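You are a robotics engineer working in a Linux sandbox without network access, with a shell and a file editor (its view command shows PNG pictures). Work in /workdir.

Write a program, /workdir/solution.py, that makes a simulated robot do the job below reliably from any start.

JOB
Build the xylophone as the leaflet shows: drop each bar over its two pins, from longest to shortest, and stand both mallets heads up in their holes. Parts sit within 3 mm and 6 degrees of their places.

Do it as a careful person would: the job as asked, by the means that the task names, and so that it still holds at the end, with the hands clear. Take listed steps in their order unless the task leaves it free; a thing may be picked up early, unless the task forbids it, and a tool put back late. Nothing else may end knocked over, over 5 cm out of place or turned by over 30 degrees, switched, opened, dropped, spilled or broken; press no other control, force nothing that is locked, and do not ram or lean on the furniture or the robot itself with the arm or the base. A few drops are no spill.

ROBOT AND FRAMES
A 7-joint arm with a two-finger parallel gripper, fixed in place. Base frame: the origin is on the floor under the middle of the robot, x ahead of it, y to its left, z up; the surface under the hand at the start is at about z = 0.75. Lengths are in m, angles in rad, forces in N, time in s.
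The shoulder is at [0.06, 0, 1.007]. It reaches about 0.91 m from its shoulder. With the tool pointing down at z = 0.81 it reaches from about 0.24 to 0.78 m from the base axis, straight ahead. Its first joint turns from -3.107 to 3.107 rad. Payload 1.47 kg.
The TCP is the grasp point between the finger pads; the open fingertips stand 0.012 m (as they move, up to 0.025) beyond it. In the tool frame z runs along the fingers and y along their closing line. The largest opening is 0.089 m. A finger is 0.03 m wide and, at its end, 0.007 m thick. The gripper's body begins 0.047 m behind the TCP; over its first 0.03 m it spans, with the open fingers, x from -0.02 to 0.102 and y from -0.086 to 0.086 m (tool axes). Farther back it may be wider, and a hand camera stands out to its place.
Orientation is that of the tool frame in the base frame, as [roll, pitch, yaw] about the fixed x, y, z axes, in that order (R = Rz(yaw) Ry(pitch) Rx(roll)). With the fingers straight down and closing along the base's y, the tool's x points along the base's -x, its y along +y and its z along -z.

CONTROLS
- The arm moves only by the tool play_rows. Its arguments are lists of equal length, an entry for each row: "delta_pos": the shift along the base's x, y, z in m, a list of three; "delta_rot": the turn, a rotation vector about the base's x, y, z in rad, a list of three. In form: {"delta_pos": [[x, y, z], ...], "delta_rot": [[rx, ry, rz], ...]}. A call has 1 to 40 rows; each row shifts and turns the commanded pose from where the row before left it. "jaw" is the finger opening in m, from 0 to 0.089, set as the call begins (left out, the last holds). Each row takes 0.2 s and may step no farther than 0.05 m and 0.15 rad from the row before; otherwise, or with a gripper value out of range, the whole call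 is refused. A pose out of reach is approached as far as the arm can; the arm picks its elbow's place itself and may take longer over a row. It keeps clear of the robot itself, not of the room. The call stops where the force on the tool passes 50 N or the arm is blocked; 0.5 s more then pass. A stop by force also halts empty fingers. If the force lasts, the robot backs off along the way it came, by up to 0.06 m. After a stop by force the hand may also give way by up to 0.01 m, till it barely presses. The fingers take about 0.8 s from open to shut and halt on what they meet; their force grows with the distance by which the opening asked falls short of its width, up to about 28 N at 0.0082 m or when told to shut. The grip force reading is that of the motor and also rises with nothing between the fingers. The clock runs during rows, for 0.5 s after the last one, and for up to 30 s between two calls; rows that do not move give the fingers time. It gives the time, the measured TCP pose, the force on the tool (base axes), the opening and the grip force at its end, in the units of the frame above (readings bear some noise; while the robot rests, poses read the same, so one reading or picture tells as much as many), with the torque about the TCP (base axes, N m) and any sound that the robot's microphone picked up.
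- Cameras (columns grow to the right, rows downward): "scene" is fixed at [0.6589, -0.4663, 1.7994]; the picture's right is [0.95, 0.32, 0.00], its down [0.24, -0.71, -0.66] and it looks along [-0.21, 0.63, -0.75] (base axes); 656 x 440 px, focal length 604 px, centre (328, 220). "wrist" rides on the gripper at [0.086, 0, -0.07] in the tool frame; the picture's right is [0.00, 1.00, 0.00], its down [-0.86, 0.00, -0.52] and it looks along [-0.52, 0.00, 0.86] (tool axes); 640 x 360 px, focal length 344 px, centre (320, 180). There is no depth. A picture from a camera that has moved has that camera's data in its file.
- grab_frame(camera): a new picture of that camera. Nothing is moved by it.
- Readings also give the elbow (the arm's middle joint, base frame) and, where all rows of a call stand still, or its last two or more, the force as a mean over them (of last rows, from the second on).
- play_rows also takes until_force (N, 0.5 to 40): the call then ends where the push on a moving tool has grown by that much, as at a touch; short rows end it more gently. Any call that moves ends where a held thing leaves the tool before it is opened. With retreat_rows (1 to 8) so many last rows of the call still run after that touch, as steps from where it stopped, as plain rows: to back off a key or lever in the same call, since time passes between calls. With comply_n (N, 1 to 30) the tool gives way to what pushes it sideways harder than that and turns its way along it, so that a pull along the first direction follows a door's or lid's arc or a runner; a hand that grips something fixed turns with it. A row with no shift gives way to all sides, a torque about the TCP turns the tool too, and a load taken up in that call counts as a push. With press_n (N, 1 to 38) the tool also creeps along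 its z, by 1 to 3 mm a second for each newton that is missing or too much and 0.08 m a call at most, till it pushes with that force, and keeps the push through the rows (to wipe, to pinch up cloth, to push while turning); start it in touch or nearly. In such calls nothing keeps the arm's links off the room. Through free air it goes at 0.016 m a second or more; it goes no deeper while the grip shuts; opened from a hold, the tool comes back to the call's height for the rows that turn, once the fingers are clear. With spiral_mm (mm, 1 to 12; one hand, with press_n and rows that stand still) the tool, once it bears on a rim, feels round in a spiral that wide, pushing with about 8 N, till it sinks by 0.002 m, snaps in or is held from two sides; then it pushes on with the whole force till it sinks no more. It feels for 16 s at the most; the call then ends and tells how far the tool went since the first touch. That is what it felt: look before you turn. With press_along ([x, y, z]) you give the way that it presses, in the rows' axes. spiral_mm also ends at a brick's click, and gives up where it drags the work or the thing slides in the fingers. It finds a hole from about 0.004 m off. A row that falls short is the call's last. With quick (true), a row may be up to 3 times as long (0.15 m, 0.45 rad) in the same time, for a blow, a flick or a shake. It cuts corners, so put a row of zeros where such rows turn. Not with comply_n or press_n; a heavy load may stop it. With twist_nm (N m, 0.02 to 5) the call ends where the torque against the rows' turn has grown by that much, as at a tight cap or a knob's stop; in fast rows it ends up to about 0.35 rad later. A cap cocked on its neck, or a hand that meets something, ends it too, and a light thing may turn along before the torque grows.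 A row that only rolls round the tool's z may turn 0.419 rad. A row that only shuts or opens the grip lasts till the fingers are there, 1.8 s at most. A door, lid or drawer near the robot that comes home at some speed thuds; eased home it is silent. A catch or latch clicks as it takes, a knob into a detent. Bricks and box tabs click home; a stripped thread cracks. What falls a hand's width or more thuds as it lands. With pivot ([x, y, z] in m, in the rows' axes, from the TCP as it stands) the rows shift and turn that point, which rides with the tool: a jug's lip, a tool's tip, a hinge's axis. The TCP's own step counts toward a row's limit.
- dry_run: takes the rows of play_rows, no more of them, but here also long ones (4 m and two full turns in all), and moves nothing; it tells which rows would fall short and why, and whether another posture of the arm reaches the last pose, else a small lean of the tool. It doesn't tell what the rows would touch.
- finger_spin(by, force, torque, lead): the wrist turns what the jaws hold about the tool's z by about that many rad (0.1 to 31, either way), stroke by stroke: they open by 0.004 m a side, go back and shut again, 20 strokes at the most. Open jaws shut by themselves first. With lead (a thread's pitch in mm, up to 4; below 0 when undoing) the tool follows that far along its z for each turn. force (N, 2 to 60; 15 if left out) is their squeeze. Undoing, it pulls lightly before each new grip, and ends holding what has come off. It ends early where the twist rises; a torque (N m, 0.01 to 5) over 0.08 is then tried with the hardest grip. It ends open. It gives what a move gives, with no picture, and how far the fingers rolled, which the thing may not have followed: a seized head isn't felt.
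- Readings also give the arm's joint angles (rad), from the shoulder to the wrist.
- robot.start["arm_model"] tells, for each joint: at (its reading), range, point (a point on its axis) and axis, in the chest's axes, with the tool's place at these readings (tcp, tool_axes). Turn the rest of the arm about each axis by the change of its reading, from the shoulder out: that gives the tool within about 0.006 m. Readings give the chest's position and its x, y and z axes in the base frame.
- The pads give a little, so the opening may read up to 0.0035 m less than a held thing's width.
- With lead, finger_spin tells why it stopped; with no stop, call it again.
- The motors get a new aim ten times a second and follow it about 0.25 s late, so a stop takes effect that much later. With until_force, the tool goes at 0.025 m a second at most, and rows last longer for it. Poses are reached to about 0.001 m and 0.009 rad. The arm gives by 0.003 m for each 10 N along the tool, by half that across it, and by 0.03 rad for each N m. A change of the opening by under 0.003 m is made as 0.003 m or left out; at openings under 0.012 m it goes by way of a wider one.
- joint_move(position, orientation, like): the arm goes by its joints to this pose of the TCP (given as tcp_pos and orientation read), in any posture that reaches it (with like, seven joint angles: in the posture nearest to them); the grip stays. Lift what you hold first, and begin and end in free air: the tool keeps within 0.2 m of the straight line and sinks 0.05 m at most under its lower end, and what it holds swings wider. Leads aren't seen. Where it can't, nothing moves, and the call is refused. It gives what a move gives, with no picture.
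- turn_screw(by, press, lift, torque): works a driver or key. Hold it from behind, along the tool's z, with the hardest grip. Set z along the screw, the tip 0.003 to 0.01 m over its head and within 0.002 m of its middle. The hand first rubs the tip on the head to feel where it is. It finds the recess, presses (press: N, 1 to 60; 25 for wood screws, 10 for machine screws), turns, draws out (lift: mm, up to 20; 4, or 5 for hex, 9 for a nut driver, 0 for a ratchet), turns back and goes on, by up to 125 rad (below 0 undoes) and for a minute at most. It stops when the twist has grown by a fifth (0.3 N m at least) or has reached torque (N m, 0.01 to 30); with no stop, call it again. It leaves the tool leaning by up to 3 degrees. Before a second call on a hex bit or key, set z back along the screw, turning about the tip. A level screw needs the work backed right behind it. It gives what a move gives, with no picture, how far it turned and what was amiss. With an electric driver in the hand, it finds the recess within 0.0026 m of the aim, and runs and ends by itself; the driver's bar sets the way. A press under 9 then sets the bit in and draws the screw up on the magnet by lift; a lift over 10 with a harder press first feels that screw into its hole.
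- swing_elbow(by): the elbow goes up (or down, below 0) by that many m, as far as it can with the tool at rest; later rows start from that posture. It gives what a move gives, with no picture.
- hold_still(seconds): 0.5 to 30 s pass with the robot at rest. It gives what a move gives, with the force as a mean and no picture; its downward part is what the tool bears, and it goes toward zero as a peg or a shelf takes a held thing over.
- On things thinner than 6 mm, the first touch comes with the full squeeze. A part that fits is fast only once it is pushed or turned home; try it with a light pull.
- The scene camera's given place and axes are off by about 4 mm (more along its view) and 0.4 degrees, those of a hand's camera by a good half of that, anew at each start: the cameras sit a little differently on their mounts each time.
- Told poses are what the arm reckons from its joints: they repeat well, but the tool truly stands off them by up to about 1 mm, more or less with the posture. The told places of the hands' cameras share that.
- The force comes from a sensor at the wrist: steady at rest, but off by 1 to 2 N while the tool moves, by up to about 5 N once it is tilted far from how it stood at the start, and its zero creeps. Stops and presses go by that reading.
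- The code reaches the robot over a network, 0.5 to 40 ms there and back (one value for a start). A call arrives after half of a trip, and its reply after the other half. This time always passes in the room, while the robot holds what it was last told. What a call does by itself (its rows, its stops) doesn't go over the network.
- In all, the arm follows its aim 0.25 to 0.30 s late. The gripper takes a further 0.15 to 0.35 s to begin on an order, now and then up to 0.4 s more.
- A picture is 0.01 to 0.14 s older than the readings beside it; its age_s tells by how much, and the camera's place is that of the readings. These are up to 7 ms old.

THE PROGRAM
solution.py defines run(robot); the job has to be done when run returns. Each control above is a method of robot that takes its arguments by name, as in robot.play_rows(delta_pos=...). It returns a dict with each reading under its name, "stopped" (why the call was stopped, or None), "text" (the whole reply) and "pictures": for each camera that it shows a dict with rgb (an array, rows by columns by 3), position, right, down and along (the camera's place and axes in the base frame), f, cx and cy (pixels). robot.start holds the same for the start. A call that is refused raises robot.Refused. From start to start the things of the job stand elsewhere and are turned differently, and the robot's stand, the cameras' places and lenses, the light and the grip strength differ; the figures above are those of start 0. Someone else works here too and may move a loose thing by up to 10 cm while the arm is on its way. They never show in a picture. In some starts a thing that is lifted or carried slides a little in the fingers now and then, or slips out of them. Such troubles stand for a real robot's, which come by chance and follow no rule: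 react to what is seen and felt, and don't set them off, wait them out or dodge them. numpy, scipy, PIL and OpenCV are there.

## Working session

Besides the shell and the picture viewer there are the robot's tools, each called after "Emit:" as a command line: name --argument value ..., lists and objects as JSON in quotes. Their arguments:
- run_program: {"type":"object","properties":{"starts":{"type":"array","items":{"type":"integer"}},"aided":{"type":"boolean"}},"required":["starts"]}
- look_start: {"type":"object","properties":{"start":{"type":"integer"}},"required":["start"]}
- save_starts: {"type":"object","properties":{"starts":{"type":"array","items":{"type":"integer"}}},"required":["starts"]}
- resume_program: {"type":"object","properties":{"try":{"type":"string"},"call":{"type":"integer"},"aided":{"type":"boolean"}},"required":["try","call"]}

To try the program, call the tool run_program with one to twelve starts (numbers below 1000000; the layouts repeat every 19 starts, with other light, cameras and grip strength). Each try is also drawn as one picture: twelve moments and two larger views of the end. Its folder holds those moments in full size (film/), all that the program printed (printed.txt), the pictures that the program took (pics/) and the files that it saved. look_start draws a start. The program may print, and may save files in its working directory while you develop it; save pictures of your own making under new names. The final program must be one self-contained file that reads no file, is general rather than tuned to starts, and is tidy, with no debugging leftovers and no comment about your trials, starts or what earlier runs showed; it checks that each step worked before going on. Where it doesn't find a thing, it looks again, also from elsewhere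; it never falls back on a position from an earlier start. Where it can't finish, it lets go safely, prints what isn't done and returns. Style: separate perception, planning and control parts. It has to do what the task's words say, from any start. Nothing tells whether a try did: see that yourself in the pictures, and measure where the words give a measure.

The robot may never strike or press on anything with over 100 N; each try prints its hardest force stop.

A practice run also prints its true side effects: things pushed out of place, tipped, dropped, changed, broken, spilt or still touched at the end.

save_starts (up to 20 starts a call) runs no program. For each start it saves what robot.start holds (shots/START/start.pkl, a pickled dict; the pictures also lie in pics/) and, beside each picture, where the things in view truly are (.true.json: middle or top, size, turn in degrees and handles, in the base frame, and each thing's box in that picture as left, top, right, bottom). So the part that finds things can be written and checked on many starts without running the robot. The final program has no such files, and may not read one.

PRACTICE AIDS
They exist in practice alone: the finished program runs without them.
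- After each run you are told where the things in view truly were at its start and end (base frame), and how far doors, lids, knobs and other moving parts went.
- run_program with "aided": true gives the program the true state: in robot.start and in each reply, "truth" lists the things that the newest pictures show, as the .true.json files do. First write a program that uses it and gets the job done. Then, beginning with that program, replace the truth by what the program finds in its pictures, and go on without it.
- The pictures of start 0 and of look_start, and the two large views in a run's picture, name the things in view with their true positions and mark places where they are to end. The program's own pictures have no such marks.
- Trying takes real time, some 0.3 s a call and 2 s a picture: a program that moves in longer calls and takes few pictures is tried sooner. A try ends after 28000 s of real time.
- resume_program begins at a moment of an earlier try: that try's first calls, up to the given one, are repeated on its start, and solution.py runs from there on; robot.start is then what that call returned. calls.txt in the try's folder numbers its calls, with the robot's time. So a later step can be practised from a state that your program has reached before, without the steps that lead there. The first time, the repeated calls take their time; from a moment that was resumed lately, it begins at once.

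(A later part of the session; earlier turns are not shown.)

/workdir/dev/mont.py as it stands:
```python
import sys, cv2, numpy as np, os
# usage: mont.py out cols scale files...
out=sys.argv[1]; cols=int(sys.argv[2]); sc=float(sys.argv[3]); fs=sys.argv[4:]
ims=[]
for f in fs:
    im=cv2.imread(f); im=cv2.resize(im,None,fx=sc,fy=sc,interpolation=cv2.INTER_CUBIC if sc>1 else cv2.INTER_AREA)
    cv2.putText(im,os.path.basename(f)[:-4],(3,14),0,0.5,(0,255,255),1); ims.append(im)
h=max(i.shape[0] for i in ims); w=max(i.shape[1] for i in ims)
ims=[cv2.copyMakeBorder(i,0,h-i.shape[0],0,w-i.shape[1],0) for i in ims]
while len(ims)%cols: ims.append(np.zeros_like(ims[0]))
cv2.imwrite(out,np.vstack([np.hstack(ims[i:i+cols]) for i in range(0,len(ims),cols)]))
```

```bash
cd /workdir && cat src/c_plan.py src/d_ctl.py
```

```text
# =============================================================================
# Planning
# =============================================================================

class Reach:
    """The arm's kinematics: which poses it reaches, and by which way."""

    STRETCH = 0.638         # from the shoulder to the wrist, a little short of a straight arm
    INNER = 0.62            # swings from place to place stay within this radius
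    MAST, MAST_ROOM = (-0.1025, 0.17), 0.11      # the post on the robot's own stand

    def __init__(self, start):
        model = start["arm_model"]
        self.at, self.range = np.array(model["at"]), np.array(model["range"])
        chest = Pose(np.transpose(start["chest axes"]), start["chest position"])
        self.points, self.axes = chest.place(model["point"]), unit(np.array(model["axis"]) @ chest.R.T)
        self.home = tool_pose(start)
        self.shoulder = self.points[0]

    def forward(self, joints):
        """The tool's pose, and a point and the direction of each joint's axis."""
        moved, points, axes = Pose(), [], []
        for point, axis, R in zip(self.points, self.axes, turn(self.axes * (joints - self.at)[:, None])):
            points.append(moved.place(point))
            axes.append(moved.R @ axis)
            moved = moved @ Pose(R, point - R @ point)
        return moved @ self.home, np.array(points), np.array(axes)

    def bearing(self, point):
        return heading(point - self.shoulder)

    def radius(self, point):
        return np.linalg.norm((point - self.shoulder)[:2])

    def joints(self, tool):
        """The joint angles for a pose, or None. The elbow is upright unless the mast is in the way."""
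        for aside in (0.0, 0.09, 0.125, 0.15):
            joints = self.solve(tool, aside)
            if joints is None or self.mast_room(joints) > self.MAST_ROOM:
                return joints
        return None

    def solve(self, tool, aside):
        """The joint angles with the elbow that far to the right of upright, or None."""
        bearing = self.bearing(tool.t)
        right = turn(bearing * Z) @ -Y
        joints = np.array([bearing - 5 * aside, 0.3 + 4 * aside, 6 * aside, 1.7, 0, 1.1,
                           wrap(bearing - tool_angles(tool.R)[0])])
        for _ in range(30):
            pose, points, axes = self.forward(joints)
            if aside:
                elbow_row = np.cross(axes, points[3] - points) @ right * (np.arange(7) < 3)
                elbow_error = aside - (points[3] - self.shoulder) @ right
            else:
                elbow_row, elbow_error = 0.3 * (np.arange(7) == 2), -0.3 * joints[2]
            error = np.r_[tool.t - pose.t, 0.3 * turn_vector(tool.R @ pose.R.T), elbow_error]
            if np.linalg.norm(error) < 5e-4:
                joints[6] = wrap(joints[6])
                inside = np.all((joints > self.range[:, 0] + 0.1)[:6] & (joints < self.range[:, 1] - 0.1)[:6])
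                easy = np.linalg.norm(points[5] - points[1]) < self.STRETCH and abs(joints[4]) < 2.0
                return joints if inside and easy else None
            jacobian = np.vstack([np.c_[np.cross(axes, pose.t - points), 0.3 * axes].T, elbow_row])
            step = jacobian.T @ np.linalg.solve(jacobian @ jacobian.T + 1e-4 * np.eye(7), error)
            joints += step / max(1, np.abs(step).max() / 0.5)
        return None

    def mast_room(self, joints):
        """How far the middle lines of the links and the hand's camera stay from the mast's axis."""
        pose, points, _ = self.forward(np.asarray(joints))
        corners = [points[1], points[3], points[5], points[6], pose.t, pose.place(Hand.CAMERA.t)]
        line = np.vstack([np.linspace(a, b, 12) for a, b in zip(corners, corners[1:])])
        return np.linalg.norm(line[:, :2] - self.MAST, axis=1).min()

    def strain(self, *tools):
        """A cost for the posture at these poses: the last joint near its end, the wrist straight."""
        cost = 0.0
        for tool in tools:
            joints = self.joints(tool)
            if joints is None:
                return np.inf
            cost = max(cost, 0.1 * abs(joints[6]) + 3 * ramp(abs(joints[6]), 2.4, 3.1) + 2 * ramp(joints[5], 0.35, 0.1))
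        return cost

    def drawn_in(self, tool, by):
        return tool.shifted(-by * unit((tool.t - self.shoulder) * (1, 1, 0)))

    def raised(self, tool, z):
        """The pose lifted to at least z, and drawn in as far as the arm needs."""
        lifted = tool.shifted(max(0.0, z - tool.t[2]) * Z)
        for by in np.arange(0, 0.25, 0.015):
            if self.radius(lifted.t) - by < 0.5 or self.joints(self.drawn_in(lifted, by)) is not None:
                break
        return self.drawn_in(lifted, by)

    def route(self, start, start_joints, goal, z):
        """Poses from start to goal: up to z, round the base without overturning the wrist, down."""
        ends = [self.raised(pose, z) for pose in (start, goal)]
        corners = [self.drawn_in(pose, max(0.0, self.radius(pose.t) - self.INNER)) for pose in ends]
        first, last = (np.r_[self.bearing(pose.t), self.radius(pose.t), pose.t[2], tool_angles(pose.R)]
                       for pose in corners)
        goal_joints = self.joints(goal)
        goal_twist = wrap(last[0] - last[3]) if goal_joints is None else goal_joints[6]
        yaw = first[3] + last[0] - first[0] - (goal_twist - start_joints[6])
        last[3] = yaw + wrap(last[3] - yaw)
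        change = np.abs(last - first)
        if change[0] + change[3:].sum() < 0.6:
            return [ends[0], ends[1], goal]
        count = 1 + int(max((self.INNER * change[0] + change[1] + change[2]) / 0.04, change[3:].sum() / 0.13))
        swing = [Pose(tool_axes(*angles), (self.shoulder[0] + radius * np.cos(bearing),
                                           self.shoulder[1] + radius * np.sin(bearing), height))
                 for bearing, radius, height, *angles in np.linspace(first, last, count + 1)]
        return [ends[0]] + swing + [ends[1], goal]

    def best(self, options):
        """Of (cost, poses to reach, plan) options, the plan with the least cost and strain."""
        best, least = None, np.inf
        for cost, tools, plan in sorted(options, key=lambda option: option[0]):
            if cost >= least:
                break
            total = cost + self.strain(*tools)
            if total < least:
                best, least = plan, total
        return best


def tool_pose(reading):
    return Pose(Rotation.from_euler("xyz", reading["orientation"]).as_matrix(), reading["tcp_pos"])


def looking_at(target, yaw, pitch, distance, aside=0.0):
    """The tool pose from which the wrist camera sees the target at that distance."""
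    axes = tool_axes(yaw, pitch)
    return Pose(axes, target - axes @ Hand.CAMERA.place((aside, -0.05 * distance, distance)))


def look_pose(reach, target, distance, aside=0.0, lowest=0.0):
    """A reachable pose that looks down on the target, with the TCP no lower than `lowest`."""
    for pitch in (0.35, 0.5, 0.65, 0.8, 0.95, 0.1, -0.15):
        for farther in np.arange(0, 0.3, 0.02):
            tool = looking_at(target, reach.bearing(target), pitch, distance + farther, aside)
            if tool.t[2] >= lowest:
                break
        if reach.joints(tool) is not None:
            return tool
    return None


def hand_points(jaw):
    """Points on the fingers, and on the rest of the hand."""
    return (np.vstack([box.points(0.008) for box in Hand.fingers(jaw)]),
            np.vstack([box.points(0.02) for box in Hand.BODY]))


def clearance(points, obstacles):
    return min([box.distance(points).min() for box in obstacles] + [0.1])


def near(obstacles, point, within):
    return [box for box in obstacles if box.distance(point) < within]


Grasp = namedtuple("Grasp", "tool jaw")
APPROACH = 0.04


def backed_off(tool, by=APPROACH):
    return tool.shifted(-by * tool.R[:, 2])


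def grasp_options(candidates, obstacles, tried):
    """Turns (cost, grasp) candidates into options; tight or tried ones cost more."""
    points = {}
    for cost, grasp in candidates:
        if grasp.jaw not in points:
            points[grasp.jaw] = hand_points(grasp.jaw)
        fingers, body = (grasp.tool.place(part) for part in points[grasp.jaw])
        room = clearance(fingers, near(obstacles, grasp.tool.t, 0.07))
        body_room = min(clearance(body, obstacles), body[:, 2].min() - LYING_Z - 0.012)
        if room > -0.001 and body_room > 0.002:
            again = sum(np.linalg.norm(grasp.tool.t - old.t) < 0.009 for old in tried)
            yield (cost + 4 * ramp(room, 0.003, -0.001) + 2 * ramp(body_room, 0.015, 0.002) + 2 * again,
                   (grasp.tool, backed_off(grasp.tool)), grasp)


def sunk(axes, point, floor, jaw, depth, normal):
    """The tool over a point, its fingertips `depth` past it but above the floor; and the depth left."""
    tips = np.array([(x, y, Hand.tip(jaw)) for x in (-0.015, 0.015)
                     for y in (-jaw / 2 - Hand.FINGER_THICKNESS, jaw / 2 + Hand.FINGER_THICKNESS)]) @ axes.T
    corners = np.array([(x, 0, Hand.tip(0.0)) for x in (-0.015, 0.015)]) @ axes.T
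    way, slope = axes[:, 2], -axes[:, 2] @ normal
    full = (depth + (corners @ normal).min()) / slope
    allowed = min(full, (floor - point[2] - tips[:, 2].min()) / way[2])
    return Pose(axes, point + allowed * way), depth - (full - allowed) * slope


def plan_bar_grasp(reach, bar, pose, obstacles, tried):
    """Across the bar near its middle, square to it unless reach or room forbid that."""
    floor = solids_at(bar, pose)[0].points(1.0)[:, 2].min() + 0.0008
    candidates = []
    for lying in (pose, pose.nudged(np.r_[0, 0, 0, 0, 0, np.pi])):
        roll = np.arcsin(lying.R[2, 1])
        skews = [0.0] + ([-roll * share for share in (0.35, 0.7, 1.0)] if abs(roll) > 0.15 else [-0.15, 0.15])
        for skew, pitch, along, jaw in itertools.product(
                skews, (0, 0.15, 0.3, 0.42, 0.54, 0.66, -0.2), (-0.008, -0.019, -0.03, 0.005, 0.018), (0.040, 0.033)):
            axes = lying.R @ turn(skew * X) @ tool_axes(0, pitch)
            width = bar.WIDTH * np.cos(skew) + bar.THICKNESS * abs(np.sin(skew))
            jaw += width - bar.WIDTH
            centre = lying.place((along, -bar.THICKNESS / 2 * np.tan(skew), 0))
            tool, depth = sunk(axes, centre, floor, jaw, 0.011, lying.R @ turn(skew * X)[:, 2])
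            if depth > 0.004:
                candidates.append((2 * abs(pitch) + 40 * abs(along + 0.008) + 3 * (skew != 0) + 4 * abs(skew)
                                   + 300 * (0.011 - depth) + 0.3 * (jaw < 0.039), Grasp(tool, round(jaw, 4))))
    return reach.best(grasp_options(candidates, near(obstacles, pose.t, 0.25), tried))


def plan_mallet_grasp(reach, pose, obstacles, tried):
    """Mid-shaft with the hand leaning over the head, so that it leans as far the other way at the socket."""
    floor = max(pose.place(MALLET.HEAD)[2] - MALLET.HEAD_RADIUS - 0.003, TABLE_Z + 0.0005)
    lying = Pose(axes_along(pose.R[:, 0]), pose.t)
    candidates = []
    for spin, pitch, from_tip, jaw in itertools.product(
            (0, -0.2, 0.2, -0.4, 0.4), (0.8, 0.7, 0.6, 0.9), (0.1, 0.09, 0.11, 0.08), (0.026, 0.018)):
        spun = lying.nudged(np.r_[0, 0, 0, spin, 0, 0])
        tool, depth = sunk(spun.R @ tool_axes(0, pitch), lying.place(-(from_tip - 0.015) * X), floor, jaw, 0.015, spun.R[:, 2])
        if depth > 0.004:
            candidates.append((3 * abs(spin) + 4 * abs(pitch - 0.8) + 40 * abs(from_tip - 0.1)
                               + 200 * (0.015 - depth) + 0.3 * (jaw < 0.02), Grasp(tool, jaw)))
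    return reach.best(grasp_options(candidates, near(obstacles, pose.t, 0.35), tried))


def plan_bar_place(reach, seat, in_hand, obstacles):
    """Which way round the bar goes down: the seat's pose for it."""
    fingers, body = hand_points(Bar.WIDTH + 0.005)
    options = []
    for goal in (seat, seat.nudged(np.r_[0, 0, 0, 0, 0, np.pi])):
        tool = goal @ in_hand.inverse()
        room = min(clearance(tool.place(fingers), obstacles), clearance(tool.place(body), obstacles) - 0.003)
        options.append((4 * ramp(room, 0.001, -0.003), (tool, tool.shifted(0.06 * Z)), goal))
    return reach.best(options)


def plan_mallet_place(reach, stand, in_hand, obstacles):
    """From which side the hand stands the mallet up: the stand's pose for it.

    The hand stays on the robot's side of the socket, where the room is known to be free.
    """
    points = np.vstack(hand_points(0.03))
    outward = unit((stand.t - reach.shoulder) * (1, 1, 0))
    options = []
    for spin in np.radians(np.arange(0, 360, 10)):
        goal = stand.nudged(np.r_[0, 0, 0, spin, 0, 0])
        tool = goal @ in_hand.inverse()
        away = backed_off(tool, 0.07)
        sweep = [pose.shifted(up * Z) for pose in (tool, away) for up in (0, 0.04, 0.08, 0.12)]
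        room = min(clearance(pose.place(points), obstacles) for pose in sweep)
        leaning_out = -unit(tool.R[:, 2] * (1, 1, 0)) @ outward
        if room > 0.003:
            options.append((3 * ramp(room, 0.02, 0.003) + 5 * ramp(leaning_out, -0.4, 0.6),
                            (tool, away, tool.shifted(0.1 * Z)), goal))
    return reach.best(options)


# =============================================================================
# Control
# =============================================================================

class Setback(Exception):
    """A step didn't work out; it may be tried again."""


class Arm:
    """Moves the tool and takes pictures; keeps track of the commanded pose and of the load."""

    def __init__(self, robot):
        self.robot, self.reading = robot, robot.start
        self.reach = Reach(robot.start)
        self.aim = self.pose
        self.mount_error = Pose()
        self.load_width = None

    @property
    def pose(self):
        return tool_pose(self.reading)

    @property
    def jaw(self):
        return self.reading["grip_width"]

    def holds(self):
        return self.load_width is not None and self.jaw > 0.5 * self.load_width

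    def picture(self, camera="wrist"):
        picture = self.robot.grab_frame(camera=camera)["pictures"][camera]
        if camera != "wrist":
            return View(picture)
        fingers = [box.grown(0.002).at(self.pose) for box in Hand.fingers(self.jaw)]
        return View(picture, fingers, self.mount_error)

    def play(self, poses, step=0.045, **options):
        """Goes through the poses in straight lines; tells whether it got to the last one."""
        rows, before = [], self.aim
        for pose in poses:
            shift, rotation = pose.t - before.t, turn_vector(pose.R @ before.R.T)
            count = int(np.ceil(max(np.linalg.norm(shift) / step, np.linalg.norm(rotation) / 0.14) - 0.01))
            if count:
                rows += [(shift / count, rotation / count)] * count
                before = pose
        for first in range(0, len(rows), 40):
            shifts, rotations = (np.array(column) for column in zip(*rows[first:first + 40]))
            self.reading = self.robot.play_rows(delta_pos=shifts.tolist(), delta_rot=rotations.tolist(), **options)
            for shift, rotation in zip(shifts, rotations):
                self.aim = Pose(turn(rotation) @ self.aim.R, self.aim.t + shift)
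            lag = self.aim.offset(self.pose)
            arrived = not self.reading["stopped"] and np.linalg.norm(lag[:3]) < 0.003 and np.linalg.norm(lag[3:]) < 0.03
            # Each move lands a little off its aim, so the readings only slowly correct the book-keeping.
            self.aim = self.aim.nudged(0.15 * lag) if arrived else self.pose
            if self.load_width is not None and not self.holds():
                self.load_width = None
                raise Setback("it slipped out of the fingers")
            if not arrived:
                return False
        return True

    def move(self, *poses, **options):
        if not self.play(poses, **options):
            raise Setback(f"the arm fell short ({self.reading['stopped'] or 'out of reach'})")

    def travel(self, goal, z, **options):
        """To the goal by way of height z."""
        self.move(*self.reach.route(self.aim, self.reading["joint angles"], goal, z), **options)
        self.right_elbow()

    def right_elbow(self):
        """Brings back an elbow that has swung far out to the side."""
        joints = self.reach.joints(self.aim)
        if (joints is None or abs(joints[6]) > 2.7 or self.aim.t[2] < SAFE_Z
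                or abs(self.reading["joint angles"][2]) < 0.9):
            return
        try:
            self.reading = self.robot.joint_move(position=list(self.reading["tcp_pos"]),
                                                 orientation=list(self.reading["orientation"]), like=joints.tolist())
            self.aim = self.pose
        except self.robot.Refused:
            pass

    def feel(self, *poses, force=3.0, step=0.0015):
        """Goes slowly through the poses; tells whether a touch stopped it."""
        return not self.play(poses, step, until_force=force)

    def rise(self, z):
        self.play([self.reach.raised(self.aim, z)])

    def set_jaw(self, jaw):
        self.reading = self.robot.play_rows(delta_pos=[[0, 0, 0]], delta_rot=[[0, 0, 0]], jaw=jaw)

    def grip(self, width):
        """Shuts the fingers on a thing of about this width."""
        self.set_jaw(0.0)
        if not 0.6 * width < self.jaw < width + 0.006:
            raise Setback(f"the fingers shut at {self.jaw:.3f} m")
        self.load_width = width

    def release(self, gap):
        self.load_width = None
        self.set_jaw(min(Hand.OPEN, self.jaw + gap))
```

```bash
cd /workdir && cat src/e_job.py; cat dev/lib.py
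```

```text
# =============================================================================
# The job
# =============================================================================

SAFE_Z = 1.05           # the hand passes over everything on the table
CARRY_Z = 0.875         # a bar in the hand passes over the pins
ATTEMPTS = 6


class Workshop:
    """Finds the frame and the loose parts, and remembers where they were last seen."""

    def __init__(self, arm):
        self.arm, self.reach = arm, arm.reach
        self.frame = None
        self.bars = {}
        self.mallets = []
        self.seated = []
        self.standing = []

    @property
    def travel_z(self):
        return SAFE_Z if self.standing else CARRY_Z + 0.01

    def built(self):
        """The solids of the bars and mallets that are in their places."""
        return ([box for bar in self.seated for box in solids_at(bar, self.frame @ FRAME.seat(bar))]
                + [box for k in self.standing for box in solids_at(MALLET, self.frame @ FRAME.stand(k))])

    def obstacles(self, but=None):
        """The solids of all that is known, except the loose part that lies at the pose `but`."""
        loose = list(self.bars.items()) + [(MALLET, pose) for pose in self.mallets]
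        return (solids_at(FRAME, self.frame) + self.built()
                + [box for model, pose in loose if pose is not but for box in solids_at(model, pose)])

    def look_at(self, target, distance, aside=0.0, lowest=0.0):
        tool = look_pose(self.reach, target, distance, aside, max(lowest, CARRY_Z))
        if tool is None:
            return None
        self.arm.travel(tool, max(lowest, self.travel_z), **self.open_hand())
        return self.arm.picture()

    def open_hand(self):
        return {} if self.arm.holds() else {"jaw": Hand.OPEN}

    def survey(self, targets):
        """Looks at each target from a safe height; yields the target and the view."""
        seen = []
        for target in targets:
            target = np.r_[target[:2], LYING_Z]
            if all(np.linalg.norm(target - other) > 0.08 for other in seen):
                seen.append(target)
                view = self.look_at(target, 0.3, lowest=SAFE_Z)
                if view is not None:
                    yield target, view

    def all_around(self, middle):
        """Targets that cover what the arm can reach, from a bearing outward."""
        for swing in (0, 0.45, -0.45, 0.9, -0.9, 1.35, -1.35):
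            for radius in (0.42, 0.68):
                if abs(middle + swing) < 2.6:
                    yield self.reach.shoulder + radius * turn((middle + swing) * Z)[:, 0]

    # ---- the frame ----

    def frame_in(self, view, centre, radius, least):
        fits = [fit_frame(guess, [view]) for guess in frame_guesses(view, centre, radius, self.seated)]
        shares = [self.frame_support(pose, view) for pose in fits]
        return fits[int(np.argmax(shares))] if max(shares, default=0) > least else None

    def frame_support(self, pose, view):
        known = view.screens
        view.screens = known + [box.grown(0.002) for bar in self.seated
                                for box in solids_at(bar, pose @ FRAME.seat(bar))]
        share = support(FRAME, pose, [view])["all"]
        view.screens = known
        return share

    def frame_hints(self):
        if self.frame is not None:
            yield self.frame.t
        for _ in range(2):
            pose = self.frame_in(self.arm.picture("scene"), self.reach.shoulder, 0.9, 0.4)
            if pose is not None:
                yield pose.t
            yield from itertools.islice(self.all_around(self.reach.bearing(self.arm.pose.t)), 2, 3)
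        yield from self.all_around(0.6)

    def find_frame(self):
        for target, view in self.survey(self.frame_hints()):
            pose = self.frame_in(view, target, 0.4, 0.62)
            if pose is not None:
                self.frame = pose
                return
        raise Setback("the frame isn't to be seen")

    def calibrate(self):
        """Learns how the wrist camera sits, from the frame seen with the hand turned three ways."""
        target, views = self.frame.place(0.045 * Z), []
        for swing, pitch, distance in ((0, 0.5, 0.26), (1.5, 0, 0.26), (1.5, 0, 0.17), (-1.5, 0, 0.26)):
            tool = looking_at(target, self.reach.bearing(target) + swing, pitch, distance)
            self.arm.travel(self.reach.raised(tool, CARRY_Z), self.travel_z)
            views.append(self.arm.picture())
        frame, mount_error = calibrate_mount(self.frame, views)
        if min(self.frame_support(frame, view) for view in views) < 0.5:
            raise Setback("the views of the frame don't agree")
        self.frame, self.arm.mount_error = frame, mount_error

    def track_frame(self, view, load=()):
        """Refines the frame's pose from a near view; tells whether it still stands there."""
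        known = view.screens
        view.screens = known + [box.grown(0.002) for box in self.built() + list(load)]
        pose = fit_pose(FRAME, self.frame, [view], (0.0015, 0.0015, 0.0006, 0.002, 0.002, 0.006),
                        (6, 4, 3, 2, 2), anchor=level(self.frame))
        there = support(FRAME, pose, [view])["all"] > 0.45
        note("track", self.frame.offset(pose), support(FRAME, pose, [view]))
        view.screens = known
        if there:
            self.frame = pose
        return there

    # ---- loose parts ----

    def note_parts(self, view, target):
        """Remembers the loose parts that a view from high up shows."""
        holes = find_holes(view, target, 0.3)
        for bar in BARS:
            for pair in hole_pairs(view, holes, bar) if bar not in self.seated else []:
                pose, share = fit_bar(bar, pose_from_holes(pair), [view])
                if share > 0.6:
                    self.bars[bar] = pose
                    break
        for pose in mallets_in(view, target, 0.3):
            self.note_mallet(pose)

    def note_mallet(self, pose):
        middle = -MALLET.LENGTH / 2 * X
        self.mallets = [pose] + [other for other in self.mallets
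                                 if np.linalg.norm(other.place(middle) - pose.place(middle)) > 0.03]

    def part_hints(self, model, last_seen):
        """Where to look for a part: where it was, where the scene camera shows its like, all around."""
        yield from last_seen
        for _ in range(2):
            scene = self.arm.picture("scene")
            if model is MALLET:
                yield from (pose.place(-MALLET.LENGTH / 2 * X) for pose in mallet_guesses(scene, self.frame.t, 0.65, 0.003)[:3])
            else:
                yield from (pose.t for pose in bar_guesses(scene, model, self.frame.t, 0.65)[:2])
            yield self.frame.t
        yield from (pose.t for pose in list(self.bars.values()) + self.mallets)
        yield from self.all_around(self.reach.bearing(self.frame.t))

    def locate(self, model, last_seen):
        """The exact pose of a loose part; what is near it is noted too."""
        pose = self.measure(model)
        surveys = self.survey(self.part_hints(model, last_seen))
        while pose is None:
            target, view = next(surveys, (None, None))
            if view is None:
                raise Setback("it isn't to be seen")
            self.note_parts(view, target)
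            pose = self.measure(model)
        return pose

    def measure(self, model):
        """Looks from two sides at where the part was last seen, and forgets it if it has gone."""
        if model is MALLET:
            if not self.mallets:
                return None
            self.mallets.sort(key=lambda pose: np.linalg.norm(pose.t - self.arm.pose.t))
            target = self.mallets.pop(0).place(-MALLET.LENGTH / 2 * X)
        elif model in self.bars:
            target = self.bars.pop(model).t
        else:
            return None
        views, sightings = [], []
        for aside in (0.05, -0.05, 0.05, -0.05):
            view = self.look_at(target, 0.24, aside)
            if view is None:
                return None
            sighting = mallets_in(view, target, 0.22) if model is MALLET else find_holes(view, target, 0.22)
            places = ([pose.place(-MALLET.LENGTH / 2 * X) for pose in sighting] if model is MALLET
                      else [pair.mean(0) for pair in hole_pairs(view, sighting, model)])
            note("measure", model.name, places)
            if not places:
                return None
            target = places[0]
            views, sightings = views[-1:] + [view], sightings[-1:] + [sighting]
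            pose = self.pair_up(model, views, sightings) if len(views) == 2 else None
            if pose is not None:
                return pose
        return None

    def pair_up(self, model, views, sightings):
        if model is MALLET:
            pose = mallet_from_two_views(views, sightings)
            if pose is not None:
                self.note_mallet(pose)
            return pose
        found = {bar: bar_from_two_views(bar, views, sightings) for bar in BARS if bar not in self.seated}
        self.bars.update({bar: pose for bar, pose in found.items() if pose is not None})
        return found[model]


class Builder:
    """Takes the parts one by one to their places and checks each."""

    def __init__(self, robot):
        self.arm = Arm(robot)
        self.reach = self.arm.reach
        self.shop = Workshop(self.arm)
        self.in_hand = None
        self.last_seen = []
        self.tried = []

    def build(self):
        """Does the steps in their order; gives the names of those that aren't done."""
        steps = ([("finding the frame", self.get_ready, None)]
                 + [(bar.name, self.lay_bar, bar) for bar in BARS]
                 + [(f"mallet {socket + 1}", self.stand_mallet, socket) for socket in (0, 1)])
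        for done, (name, step, part) in enumerate(steps):
            if not self.persist(name, step, part):
                return [name for name, _, _ in steps[done:]]
        return []

    def persist(self, name, step, part):
        self.last_seen, self.tried = [], []
        for _ in range(ATTEMPTS):
            try:
                step(part)
                print(f"{name}: done")
                return True
            except (Setback, self.arm.robot.Refused) as setback:
                print(f"{name}: {setback}")
                self.last_seen.insert(0, self.arm.pose.t)
                self.free_hand()
        return False

    def get_ready(self, _):
        self.shop.find_frame()
        self.shop.calibrate()

    # ---- taking and putting down ----

    def take(self, model, pose, grasp, width):
        """Grips a loose part and lifts it."""
        arm = self.arm
        self.last_seen = [pose.t]
        if grasp is None:
            raise Setback("there is no way to grip it")
        note("grasp", model.name, pose, np.degrees(tool_angles(grasp.tool.R)), grasp.jaw, grasp.tool.t)
        arm.travel(backed_off(grasp.tool), self.shop.travel_z, jaw=grasp.jaw)
        view = arm.picture()
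        now = fit_pose(model, pose, [view], (0.002, 0.002, 0.0005, 0.01, 0.01, 0.02), (5, 4, 3, 2))
        note("pre", pose.offset(now), support(model, now, [view]))
        if support(model, now, [view])["all"] < 0.5:
            raise Setback("it has been moved")
        tool = now @ pose.inverse() @ grasp.tool
        self.tried.append(tool)
        touched = arm.feel(backed_off(tool, 0.02), step=0.005) or arm.feel(tool, step=0.002)
        if touched:
            note("touched", arm.pose.local(tool.t))
            if arm.pose.local(tool.t)[2] > 0.0045:
                arm.play([backed_off(arm.aim, 0.02)])
                raise Setback("a finger met something")
            arm.move(arm.aim.shifted(0.0006 * Z))
        arm.grip(width)
        in_hand = arm.pose.inverse() @ now
        centre = np.mean([box.pose.t for box in model.solids[:1]], axis=0)
        square = Pose(axes_along(in_hand.R[:, 0] * (1, 0, 1), -Z), (0, 0, 0))
        self.in_hand = square.shifted(in_hand.place(centre) * (1, 0, 1) - square.place(centre))
        note("gripped", arm.jaw, in_hand.offset(self.in_hand))
        self.shop.bars.pop(model, None)
        self.shop.mallets = [other for other in self.shop.mallets if other is not pose]
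        arm.move(arm.aim.shifted(0.02 * Z), step=0.01)

    def free_hand(self):
        """Lays what the hand holds on a bare spot, and takes the hand up."""
        arm = self.arm
        for _ in range(3):
            try:
                if arm.holds():
                    self.lay_down()
                elif arm.pose.t[2] < CARRY_Z:
                    arm.release(0.005)
                arm.rise(self.shop.travel_z)
                return
            except (Setback, arm.robot.Refused) as setback:
                print(f"putting down: {setback}")

    def lay_down(self):
        arm, shop = self.arm, self.shop
        is_bar = arm.load_width == Bar.WIDTH
        middle = self.in_hand.nudged(np.r_[0 if is_bar else -MALLET.LENGTH / 2, 0, 0, 0, 0, 0])
        arm.rise(shop.travel_z if is_bar else SAFE_Z)
        places = clear_places(arm.picture("scene"), shop.frame, self.last_seen[-1])
        options = [(rank, [place.nudged(np.r_[0, 0, Bar.THICKNESS, 0, 0, flip]) @ middle.inverse()])
                   for rank, place in enumerate(places) for flip in (0, np.pi)]
        tool = self.reach.best((rank, tools, tools[0]) for rank, tools in options)
        if tool is None:
            raise Setback("there is no bare spot")
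        arm.travel(tool.shifted(0.06 * Z), shop.travel_z if is_bar else SAFE_Z)
        arm.feel(tool.shifted(-0.006 * Z), force=2.5, step=0.002)
        arm.release(0.015)
        self.last_seen = [tool.t]

    # ---- bars ----

    def lay_bar(self, bar):
        arm, shop = self.arm, self.shop
        pose = shop.locate(bar, self.last_seen)
        self.take(bar, pose, plan_bar_grasp(self.reach, bar, pose, shop.obstacles(but=pose), self.tried), bar.WIDTH)
        if abs(arm.jaw - bar.WIDTH) > 0.0012:
            raise Setback("it sits askew in the fingers")
        self.lower_bar(bar)
        arm.release(0.005)
        arm.move(arm.aim.shifted(0.02 * Z), step=0.01)
        arm.rise(arm.aim.t[2] + 0.07)
        view = arm.picture()
        shop.track_frame(view, solids_at(bar, shop.frame @ FRAME.seat(bar)))
        if not bar_is_seated(bar, shop.frame, view):
            raise Setback("it doesn't lie on its seat")
        shop.seated.append(bar)

    def lower_bar(self, bar):
        """Lines the holes up over the pins and lowers the bar till it rests on the felt."""
        arm, shop = self.arm, self.shop
        pin_height = FRAME.PIN_TOP - FRAME.FELT_TOP
        for attempt in range(ATTEMPTS):
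            goal = plan_bar_place(self.reach, shop.frame @ FRAME.seat(bar), self.in_hand, shop.obstacles())
            if goal is None:
                raise Setback("its pins are out of reach")
            seat = shop.frame.inverse() @ goal
            hover = (goal @ self.in_hand.inverse()).shifted((pin_height + 0.012) * Z)
            arm.travel(hover, CARRY_Z if np.linalg.norm(hover.t - arm.aim.t) > 0.03 else 0)
            view = arm.picture()
            held = held_bar(bar, arm.pose @ self.in_hand, view, arm.pose)
            if held is None:
                raise Setback("it has shifted too far in the fingers")
            note("held", (arm.pose @ self.in_hand).offset(held), support(bar, held, [view]))
            self.in_hand = arm.pose.inverse() @ held
            if not shop.track_frame(view, solids_at(bar, held)):
                shop.find_frame()
                continue
            tool = shop.frame @ seat @ self.in_hand.inverse()
            arm.feel(tool.shifted((pin_height + 0.005) * Z), tool.shifted(-0.003 * Z), force=4 + 2 * attempt)
            short = arm.pose.t[2] - tool.t[2]
            note("lowered", short, arm.pose.t - tool.t, arm.reading["contact_force"])
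            if short < 0.004:
                return
            arm.move(arm.aim.shifted((pin_height + 0.012 - short) * Z), step=0.01)
        raise Setback("it doesn't go over its pins")

    # ---- mallets ----

    def stand_mallet(self, socket):
        arm, shop = self.arm, self.shop
        pose = shop.locate(MALLET, self.last_seen)
        grasp = plan_mallet_grasp(self.reach, pose, shop.obstacles(but=pose), self.tried)
        self.take(MALLET, pose, grasp, 2 * MALLET.SHAFT_RADIUS)
        self.lower_mallet(socket)
        arm.release(0.02)
        arm.move(backed_off(arm.aim, 0.07), step=0.015)
        view = arm.picture()
        shop.track_frame(view, solids_at(MALLET, shop.frame @ FRAME.stand(socket)))
        view.screens += solids_at(FRAME, shop.frame)[:1]
        stands = mallet_stands(socket, shop.frame, view)
        arm.rise(SAFE_Z)
        if not stands:
            raise Setback("it doesn't stand in its hole")
        shop.standing.append(socket)

    def lower_mallet(self, socket):
        """Stands the mallet upright over the socket and lowers it to the bottom."""
        arm, shop = self.arm, self.shop
        depth, stand = FRAME.SOCKET_DEPTH, None
        for attempt in range(ATTEMPTS):
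            if stand is None:
                goal = plan_mallet_place(self.reach, shop.frame @ FRAME.stand(socket), self.in_hand, shop.obstacles())
                if goal is None:
                    raise Setback("its hole is out of reach")
                stand = shop.frame.inverse() @ goal
                note("stand", np.degrees(tool_angles((goal @ self.in_hand.inverse()).R)))
                arm.travel((goal @ self.in_hand.inverse()).shifted((depth + 0.04) * Z),
                           SAFE_Z if shop.standing else 0.97)
                self.see_mallet(arm.picture())
            arm.move((shop.frame @ stand @ self.in_hand.inverse()).shifted((depth + 0.012) * Z), step=0.015)
            view = arm.picture()
            held = self.see_mallet(view)
            if not shop.track_frame(view, solids_at(MALLET, held)):
                shop.find_frame()
                stand = None
                continue
            tool = shop.frame @ stand @ self.in_hand.inverse()
            arm.feel(tool.shifted((depth + 0.005) * Z), tool.shifted(-0.004 * Z), force=3 + attempt)
            short = arm.pose.t[2] - tool.t[2]
            note("lowered", short, arm.pose.t - tool.t, arm.reading["contact_force"])
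            if short < 0.006:
                return
            if short > depth - 0.006:
                view = arm.picture()
                tip_z = shop.frame.place(FRAME.sockets[socket])[2]
                self.in_hand = arm.pose.inverse() @ with_tip_at_height(self.see_mallet(view), view, tip_z)
            arm.move(arm.aim.shifted((depth + 0.01 - short) * Z), step=0.01)
        raise Setback("it doesn't go into its hole")

    def see_mallet(self, view):
        held = held_mallet(self.arm.pose @ self.in_hand, view, self.arm.pose)
        if held is None:
            raise Setback("it has shifted too far in the fingers")
        note("held", (self.arm.pose @ self.in_hand).offset(held), support(MALLET, held, [view]))
        self.in_hand = self.arm.pose.inverse() @ held
        return held


def run(robot):
    builder = Builder(robot)
    undone = builder.build()
    print("Not done: " + ", ".join(undone) if undone else "The xylophone is built.")
import glob, pickle, json, sys, os, time
src=''.join(open(f).read() for f in sorted(glob.glob('/workdir/src/[a-e]_*.py')))
exec(compile(src,'sol','exec'),globals())
np.set_printoptions(precision=4,suppress=True,linewidth=170,legacy='1.25')
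def toolpose(r): return Pose(Rotation.from_euler('xyz',r['orientation']).as_matrix(),r['tcp_pos'])
def logviews(path,mount=Pose()):
    out=[]
    for tag,r,st in pickle.load(open(path,'rb')):
        if 'wrist' in r['pictures']:
            out.append(View(r['pictures']['wrist'],[b.grown(0.002).at(toolpose(st)) for b in Hand.fingers(st['grip_width'])],mount)); out[-1].tool=toolpose(st)
    return out
def draw(view,items,sc=2):
    im=cv2.resize(view.image[:,:,::-1].astype(np.uint8),None,fx=sc,fy=sc,interpolation=cv2.INTER_CUBIC)
    for model,pose in items:
        m=match_edges(view,model,pose,2)
        for p,ok in zip(view.project(pose.place(m.point)),m.found&(abs(m.miss)<1)):
            cv2.circle(im,tuple(np.round((p+.5)*sc-.5).astype(int).tolist()),1,(0,255,0) if ok else (0,0,255),-1)
    return im
def rd(d): return {k:round(float(v),2) for k,v in sorted(d.items())}
def desc(p): return f'{p.t} yaw {np.degrees(heading(p.R[:,0])):.2f} tilt {np.degrees(p.tilt):.2f}'
def truth(s,cam='scene'): return json.load(open(f'/workdir/shots/{s}/pics/000_{cam}.true.json'))['things']
def start(s): return pickle.load(open(f'/workdir/shots/{s}/start.pkl','rb'))
def note(*a): pass
class Run:
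    def __init__(s,prefix):
        s.dir=glob.glob(f'/workdir/runs/{prefix}')[0]; s.start,s.log=pickle.load(open(s.dir+'/log.pkl','rb'))
        s.files=[f for f in sorted(glob.glob(s.dir+'/pics/*.png'),key=lambda f:int(os.path.basename(f).split('_')[0])) if not os.path.basename(f).startswith('000')]
        s.pics=[]; last=s.start
        for n,kw,r in s.log:
            if n=='grab_frame': s.pics.append((kw['camera'],r['pictures'][kw['camera']],last))
            elif isinstance(r,dict) and 'tcp_pos' in r: last=r
        assert len(s.files)==len(s.pics),(len(s.files),len(s.pics))
    def view(s,p,mount=Pose()):
        cam,pic,r=s.pics[p-1]; pic=dict(pic,rgb=cv2.imread(s.files[p-1])[:,:,::-1])
        if cam=='scene': return View(pic)
        v=View(pic,[b.grown(0.002).at(toolpose(r)) for b in Hand.fingers(r['grip_width'])],mount); v.tool=toolpose(r); return v
    def calibrated(s,first=3):
        fr=None
        v=s.view(first-1); g=frame_guesses(v,v.at_height(v.camera.t+v.camera.R[:,2],.77),.4,[]); fits=[fit_frame(x,[v]) for x in g]
        fr=max(fits,key=lambda f:support(FRAME,f,[v])['all'])
        views=[s.view(k) for k in range(first,first+4)]
        s.frame,s.mount,s.q=calibrate_mount(fr,views); return [s.view(k,s.mount) for k in range(first,first+4)]
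```

```bash
cd /workdir && cat dev/x2.py; cat dev/devtail.py; ls runs; cat runs/010*/notes.txt | head -80; cat dev/t5.py; cat dev/showlog.py
```

```text
def run(robot):
    arm=Arm(robot); R=arm.reach; shop=Workshop(arm); shop.find_frame()
    target=shop.frame.place(0.045*Z)
    for swing, pitch, distance in ((0, 0.5, 0.26), (1.5, 0, 0.26), (1.5, 0, 0.17), (-1.5, 0, 0.26)):
        tool = looking_at(target, R.bearing(target) + swing, pitch, distance)
        arm.travel(R.raised(tool, CARRY_Z), 0.885)
        a=arm.picture(); robot.hold_still(seconds=0.6); b=arm.picture()
        g=[cv2.cvtColor(v.image.astype(np.uint8),cv2.COLOR_RGB2GRAY) for v in (a,b)]
        p=cv2.goodFeaturesToTrack(g[0][:240],40,0.05,10); q=cv2.calcOpticalFlowPyrLK(g[0],g[1],p,None)[0]
        print('told',np.round(a.told.offset(b.told)*1e3,2),'flow px',np.round(np.median(np.linalg.norm(q-p,axis=-1)),2))


# ---- development only ----
import pickle as _pickle
_LOG = []
_NOTES = []
def _fmt(a):
    if isinstance(a, Pose):
        return f"[{a.t[0]:.4f} {a.t[1]:.4f} {a.t[2]:.4f} yaw {np.degrees(heading(a.R[:,0])):.1f} pitch {np.degrees(np.arcsin(a.R[2,0])):.1f} roll {np.degrees(np.arcsin(a.R[2,1])):.1f}]"
    if isinstance(a, dict):
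        return " ".join(f"{k}={v:.2f}" for k, v in sorted(a.items()))
    if isinstance(a, (float, np.floating)):
        return f"{a:.4f}"
    if isinstance(a, np.ndarray) and a.shape == (6,):
        return "mm" + str(np.round(a[:3] * 1000, 1).tolist()) + " deg" + str(np.round(np.degrees(a[3:]), 1).tolist())
    if isinstance(a, (np.ndarray, list, tuple)):
        return str(np.round(np.array(a, float), 4).tolist())
    return str(a)
def note(*a):
    _NOTES.append(" ".join([f"   #{len(_LOG)}/p{sum(e[0]=='grab_frame' for e in _LOG)}"] + [_fmt(x) for x in a]))
_print = print
def print(*a):
    _NOTES.append(" ".join(map(str, a)))
    if not str(a[0]).endswith(": done"): _print(*a)
class _Rec:
    def __init__(s, robot):
        s._r = robot; s.start = robot.start; s.Refused = robot.Refused
    def __getattr__(s, name):
        def call(**kw):
            try:
                r = getattr(s._r, name)(**kw)
            except s._r.Refused as e:
                _LOG.append((name, kw, str(e))); raise
            _LOG.append((name, kw, {k: ({c: {a: b for a, b in p.items() if a != "rgb"} for c, p in v.items()} if k == "pictures" else v) for k, v in r.items()}))
            odd = [l for l in r["text"].split("\n") if not l.startswith(("time_s", "tcp_pos", "orient", "contact_f", "torque", "grip_w", "grasp_f", "joint ang", "elbow", "joints allow", "chest", "mean force", "taken")) and "changed by as much" not in l]
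            if odd: note("ROBOT", " | ".join(odd)[:260], r.get("joint angles"))
            return r
        return call
_run = run
def run(robot):
    try:
        _run(_Rec(robot))
    finally:
        open("notes.txt", "w").write("\n".join(_NOTES) + "\n")
        _pickle.dump((robot.start, _LOG), open("log.pkl", "wb"))
002_start1
003_start0
004_start0
005_start0
007_start0
008_start1
008_start10
008_start2
008_start3
008_start4
008_start5
008_start6
008_start8
009_start3
010_start1
told [-0.04 -0.36 -0.02 -1.79 -0.08 -0.08] flow px 1.48
told [ 0.14  0.12  0.07  0.28 -0.78  1.69] flow px 0.52
told [-0.07 -0.27  0.31 -0.31  0.02 -0.07] flow px 0.44
told [ 0.24  0.33  0.08  0.01 -0.36 -0.37] flow px 0.63
exec(open('dev/lib.py').read())
d=start(0); R=Reach(d)
for tag,r,st in pickle.load(open('runs/005_start0/log.pkl','rb'))[3:12:4]:
    p=R.forward(np.array(st['joint angles']))[0]; print(p.offset(toolpose(st)),st['joint angles'],R.joints(toolpose(st)))
for s in (0,2,4,8,13,15,17):
    for t in truth(s):
        if t['name'] in('yellow bar','green bar'):
            b=[b for b in BARS if b.name==t['name']][0]; roll=np.radians(t['tilt'] if t['tilt']>10 else 0)
            p=Pose(turn(np.radians(t['yaw']+90)*Z)@turn(roll*X),t['centre']).nudged(np.r_[0,0,.006,0,0,0])
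            t0=time.time(); g=plan_bar_grasp(R,b,p,[],[])
            print(s,t['name'],t['tilt'],round(R.radius(p.t),3),g and (np.degrees(tool_angles(p.R.T@g.tool.R)).round(),p.local(g.tool.t),g.jaw,R.joints(g.tool).round(2)),round(time.time()-t0,1))
p=Pose(turn(np.radians(135)*Z),(0.4384,0.163,0.774)); g=plan_mallet_grasp(R,p,[],[]); print(g.tool.t,p.local(g.tool.t),tool_angles(g.tool.R))
import pickle,sys,glob
d=glob.glob(f'/workdir/runs/{sys.argv[1]}*')[0]
st,log=pickle.load(open(d+'/log.pkl','rb'))
import numpy as np
for i in range(int(sys.argv[2]),int(sys.argv[3])+1):
    n,kw,r=log[i-1]
    k={a:(np.round(np.sum(b,0),4).tolist(),len(b)) if a.startswith('delta') else b for a,b in kw.items()}
    print('#',i,n,k)
    print('    ',(r if isinstance(r,str) else ' | '.join(l for l in r['text'].split('\n') if not l.startswith(('chest','joints allow','elbow','torque','orient','joint ang'))))[:330])
```

```bash
cd /workdir && python3 dev/mont.py /tmp/m.png 4 0.6 $(for s in 0 1 2 3 4 5 6 7 8 9 10 11 12 13 14 15 16 17 18; do echo shots/$s/pics/000_scene.png; done) && echo ok
```

```text
ok
```

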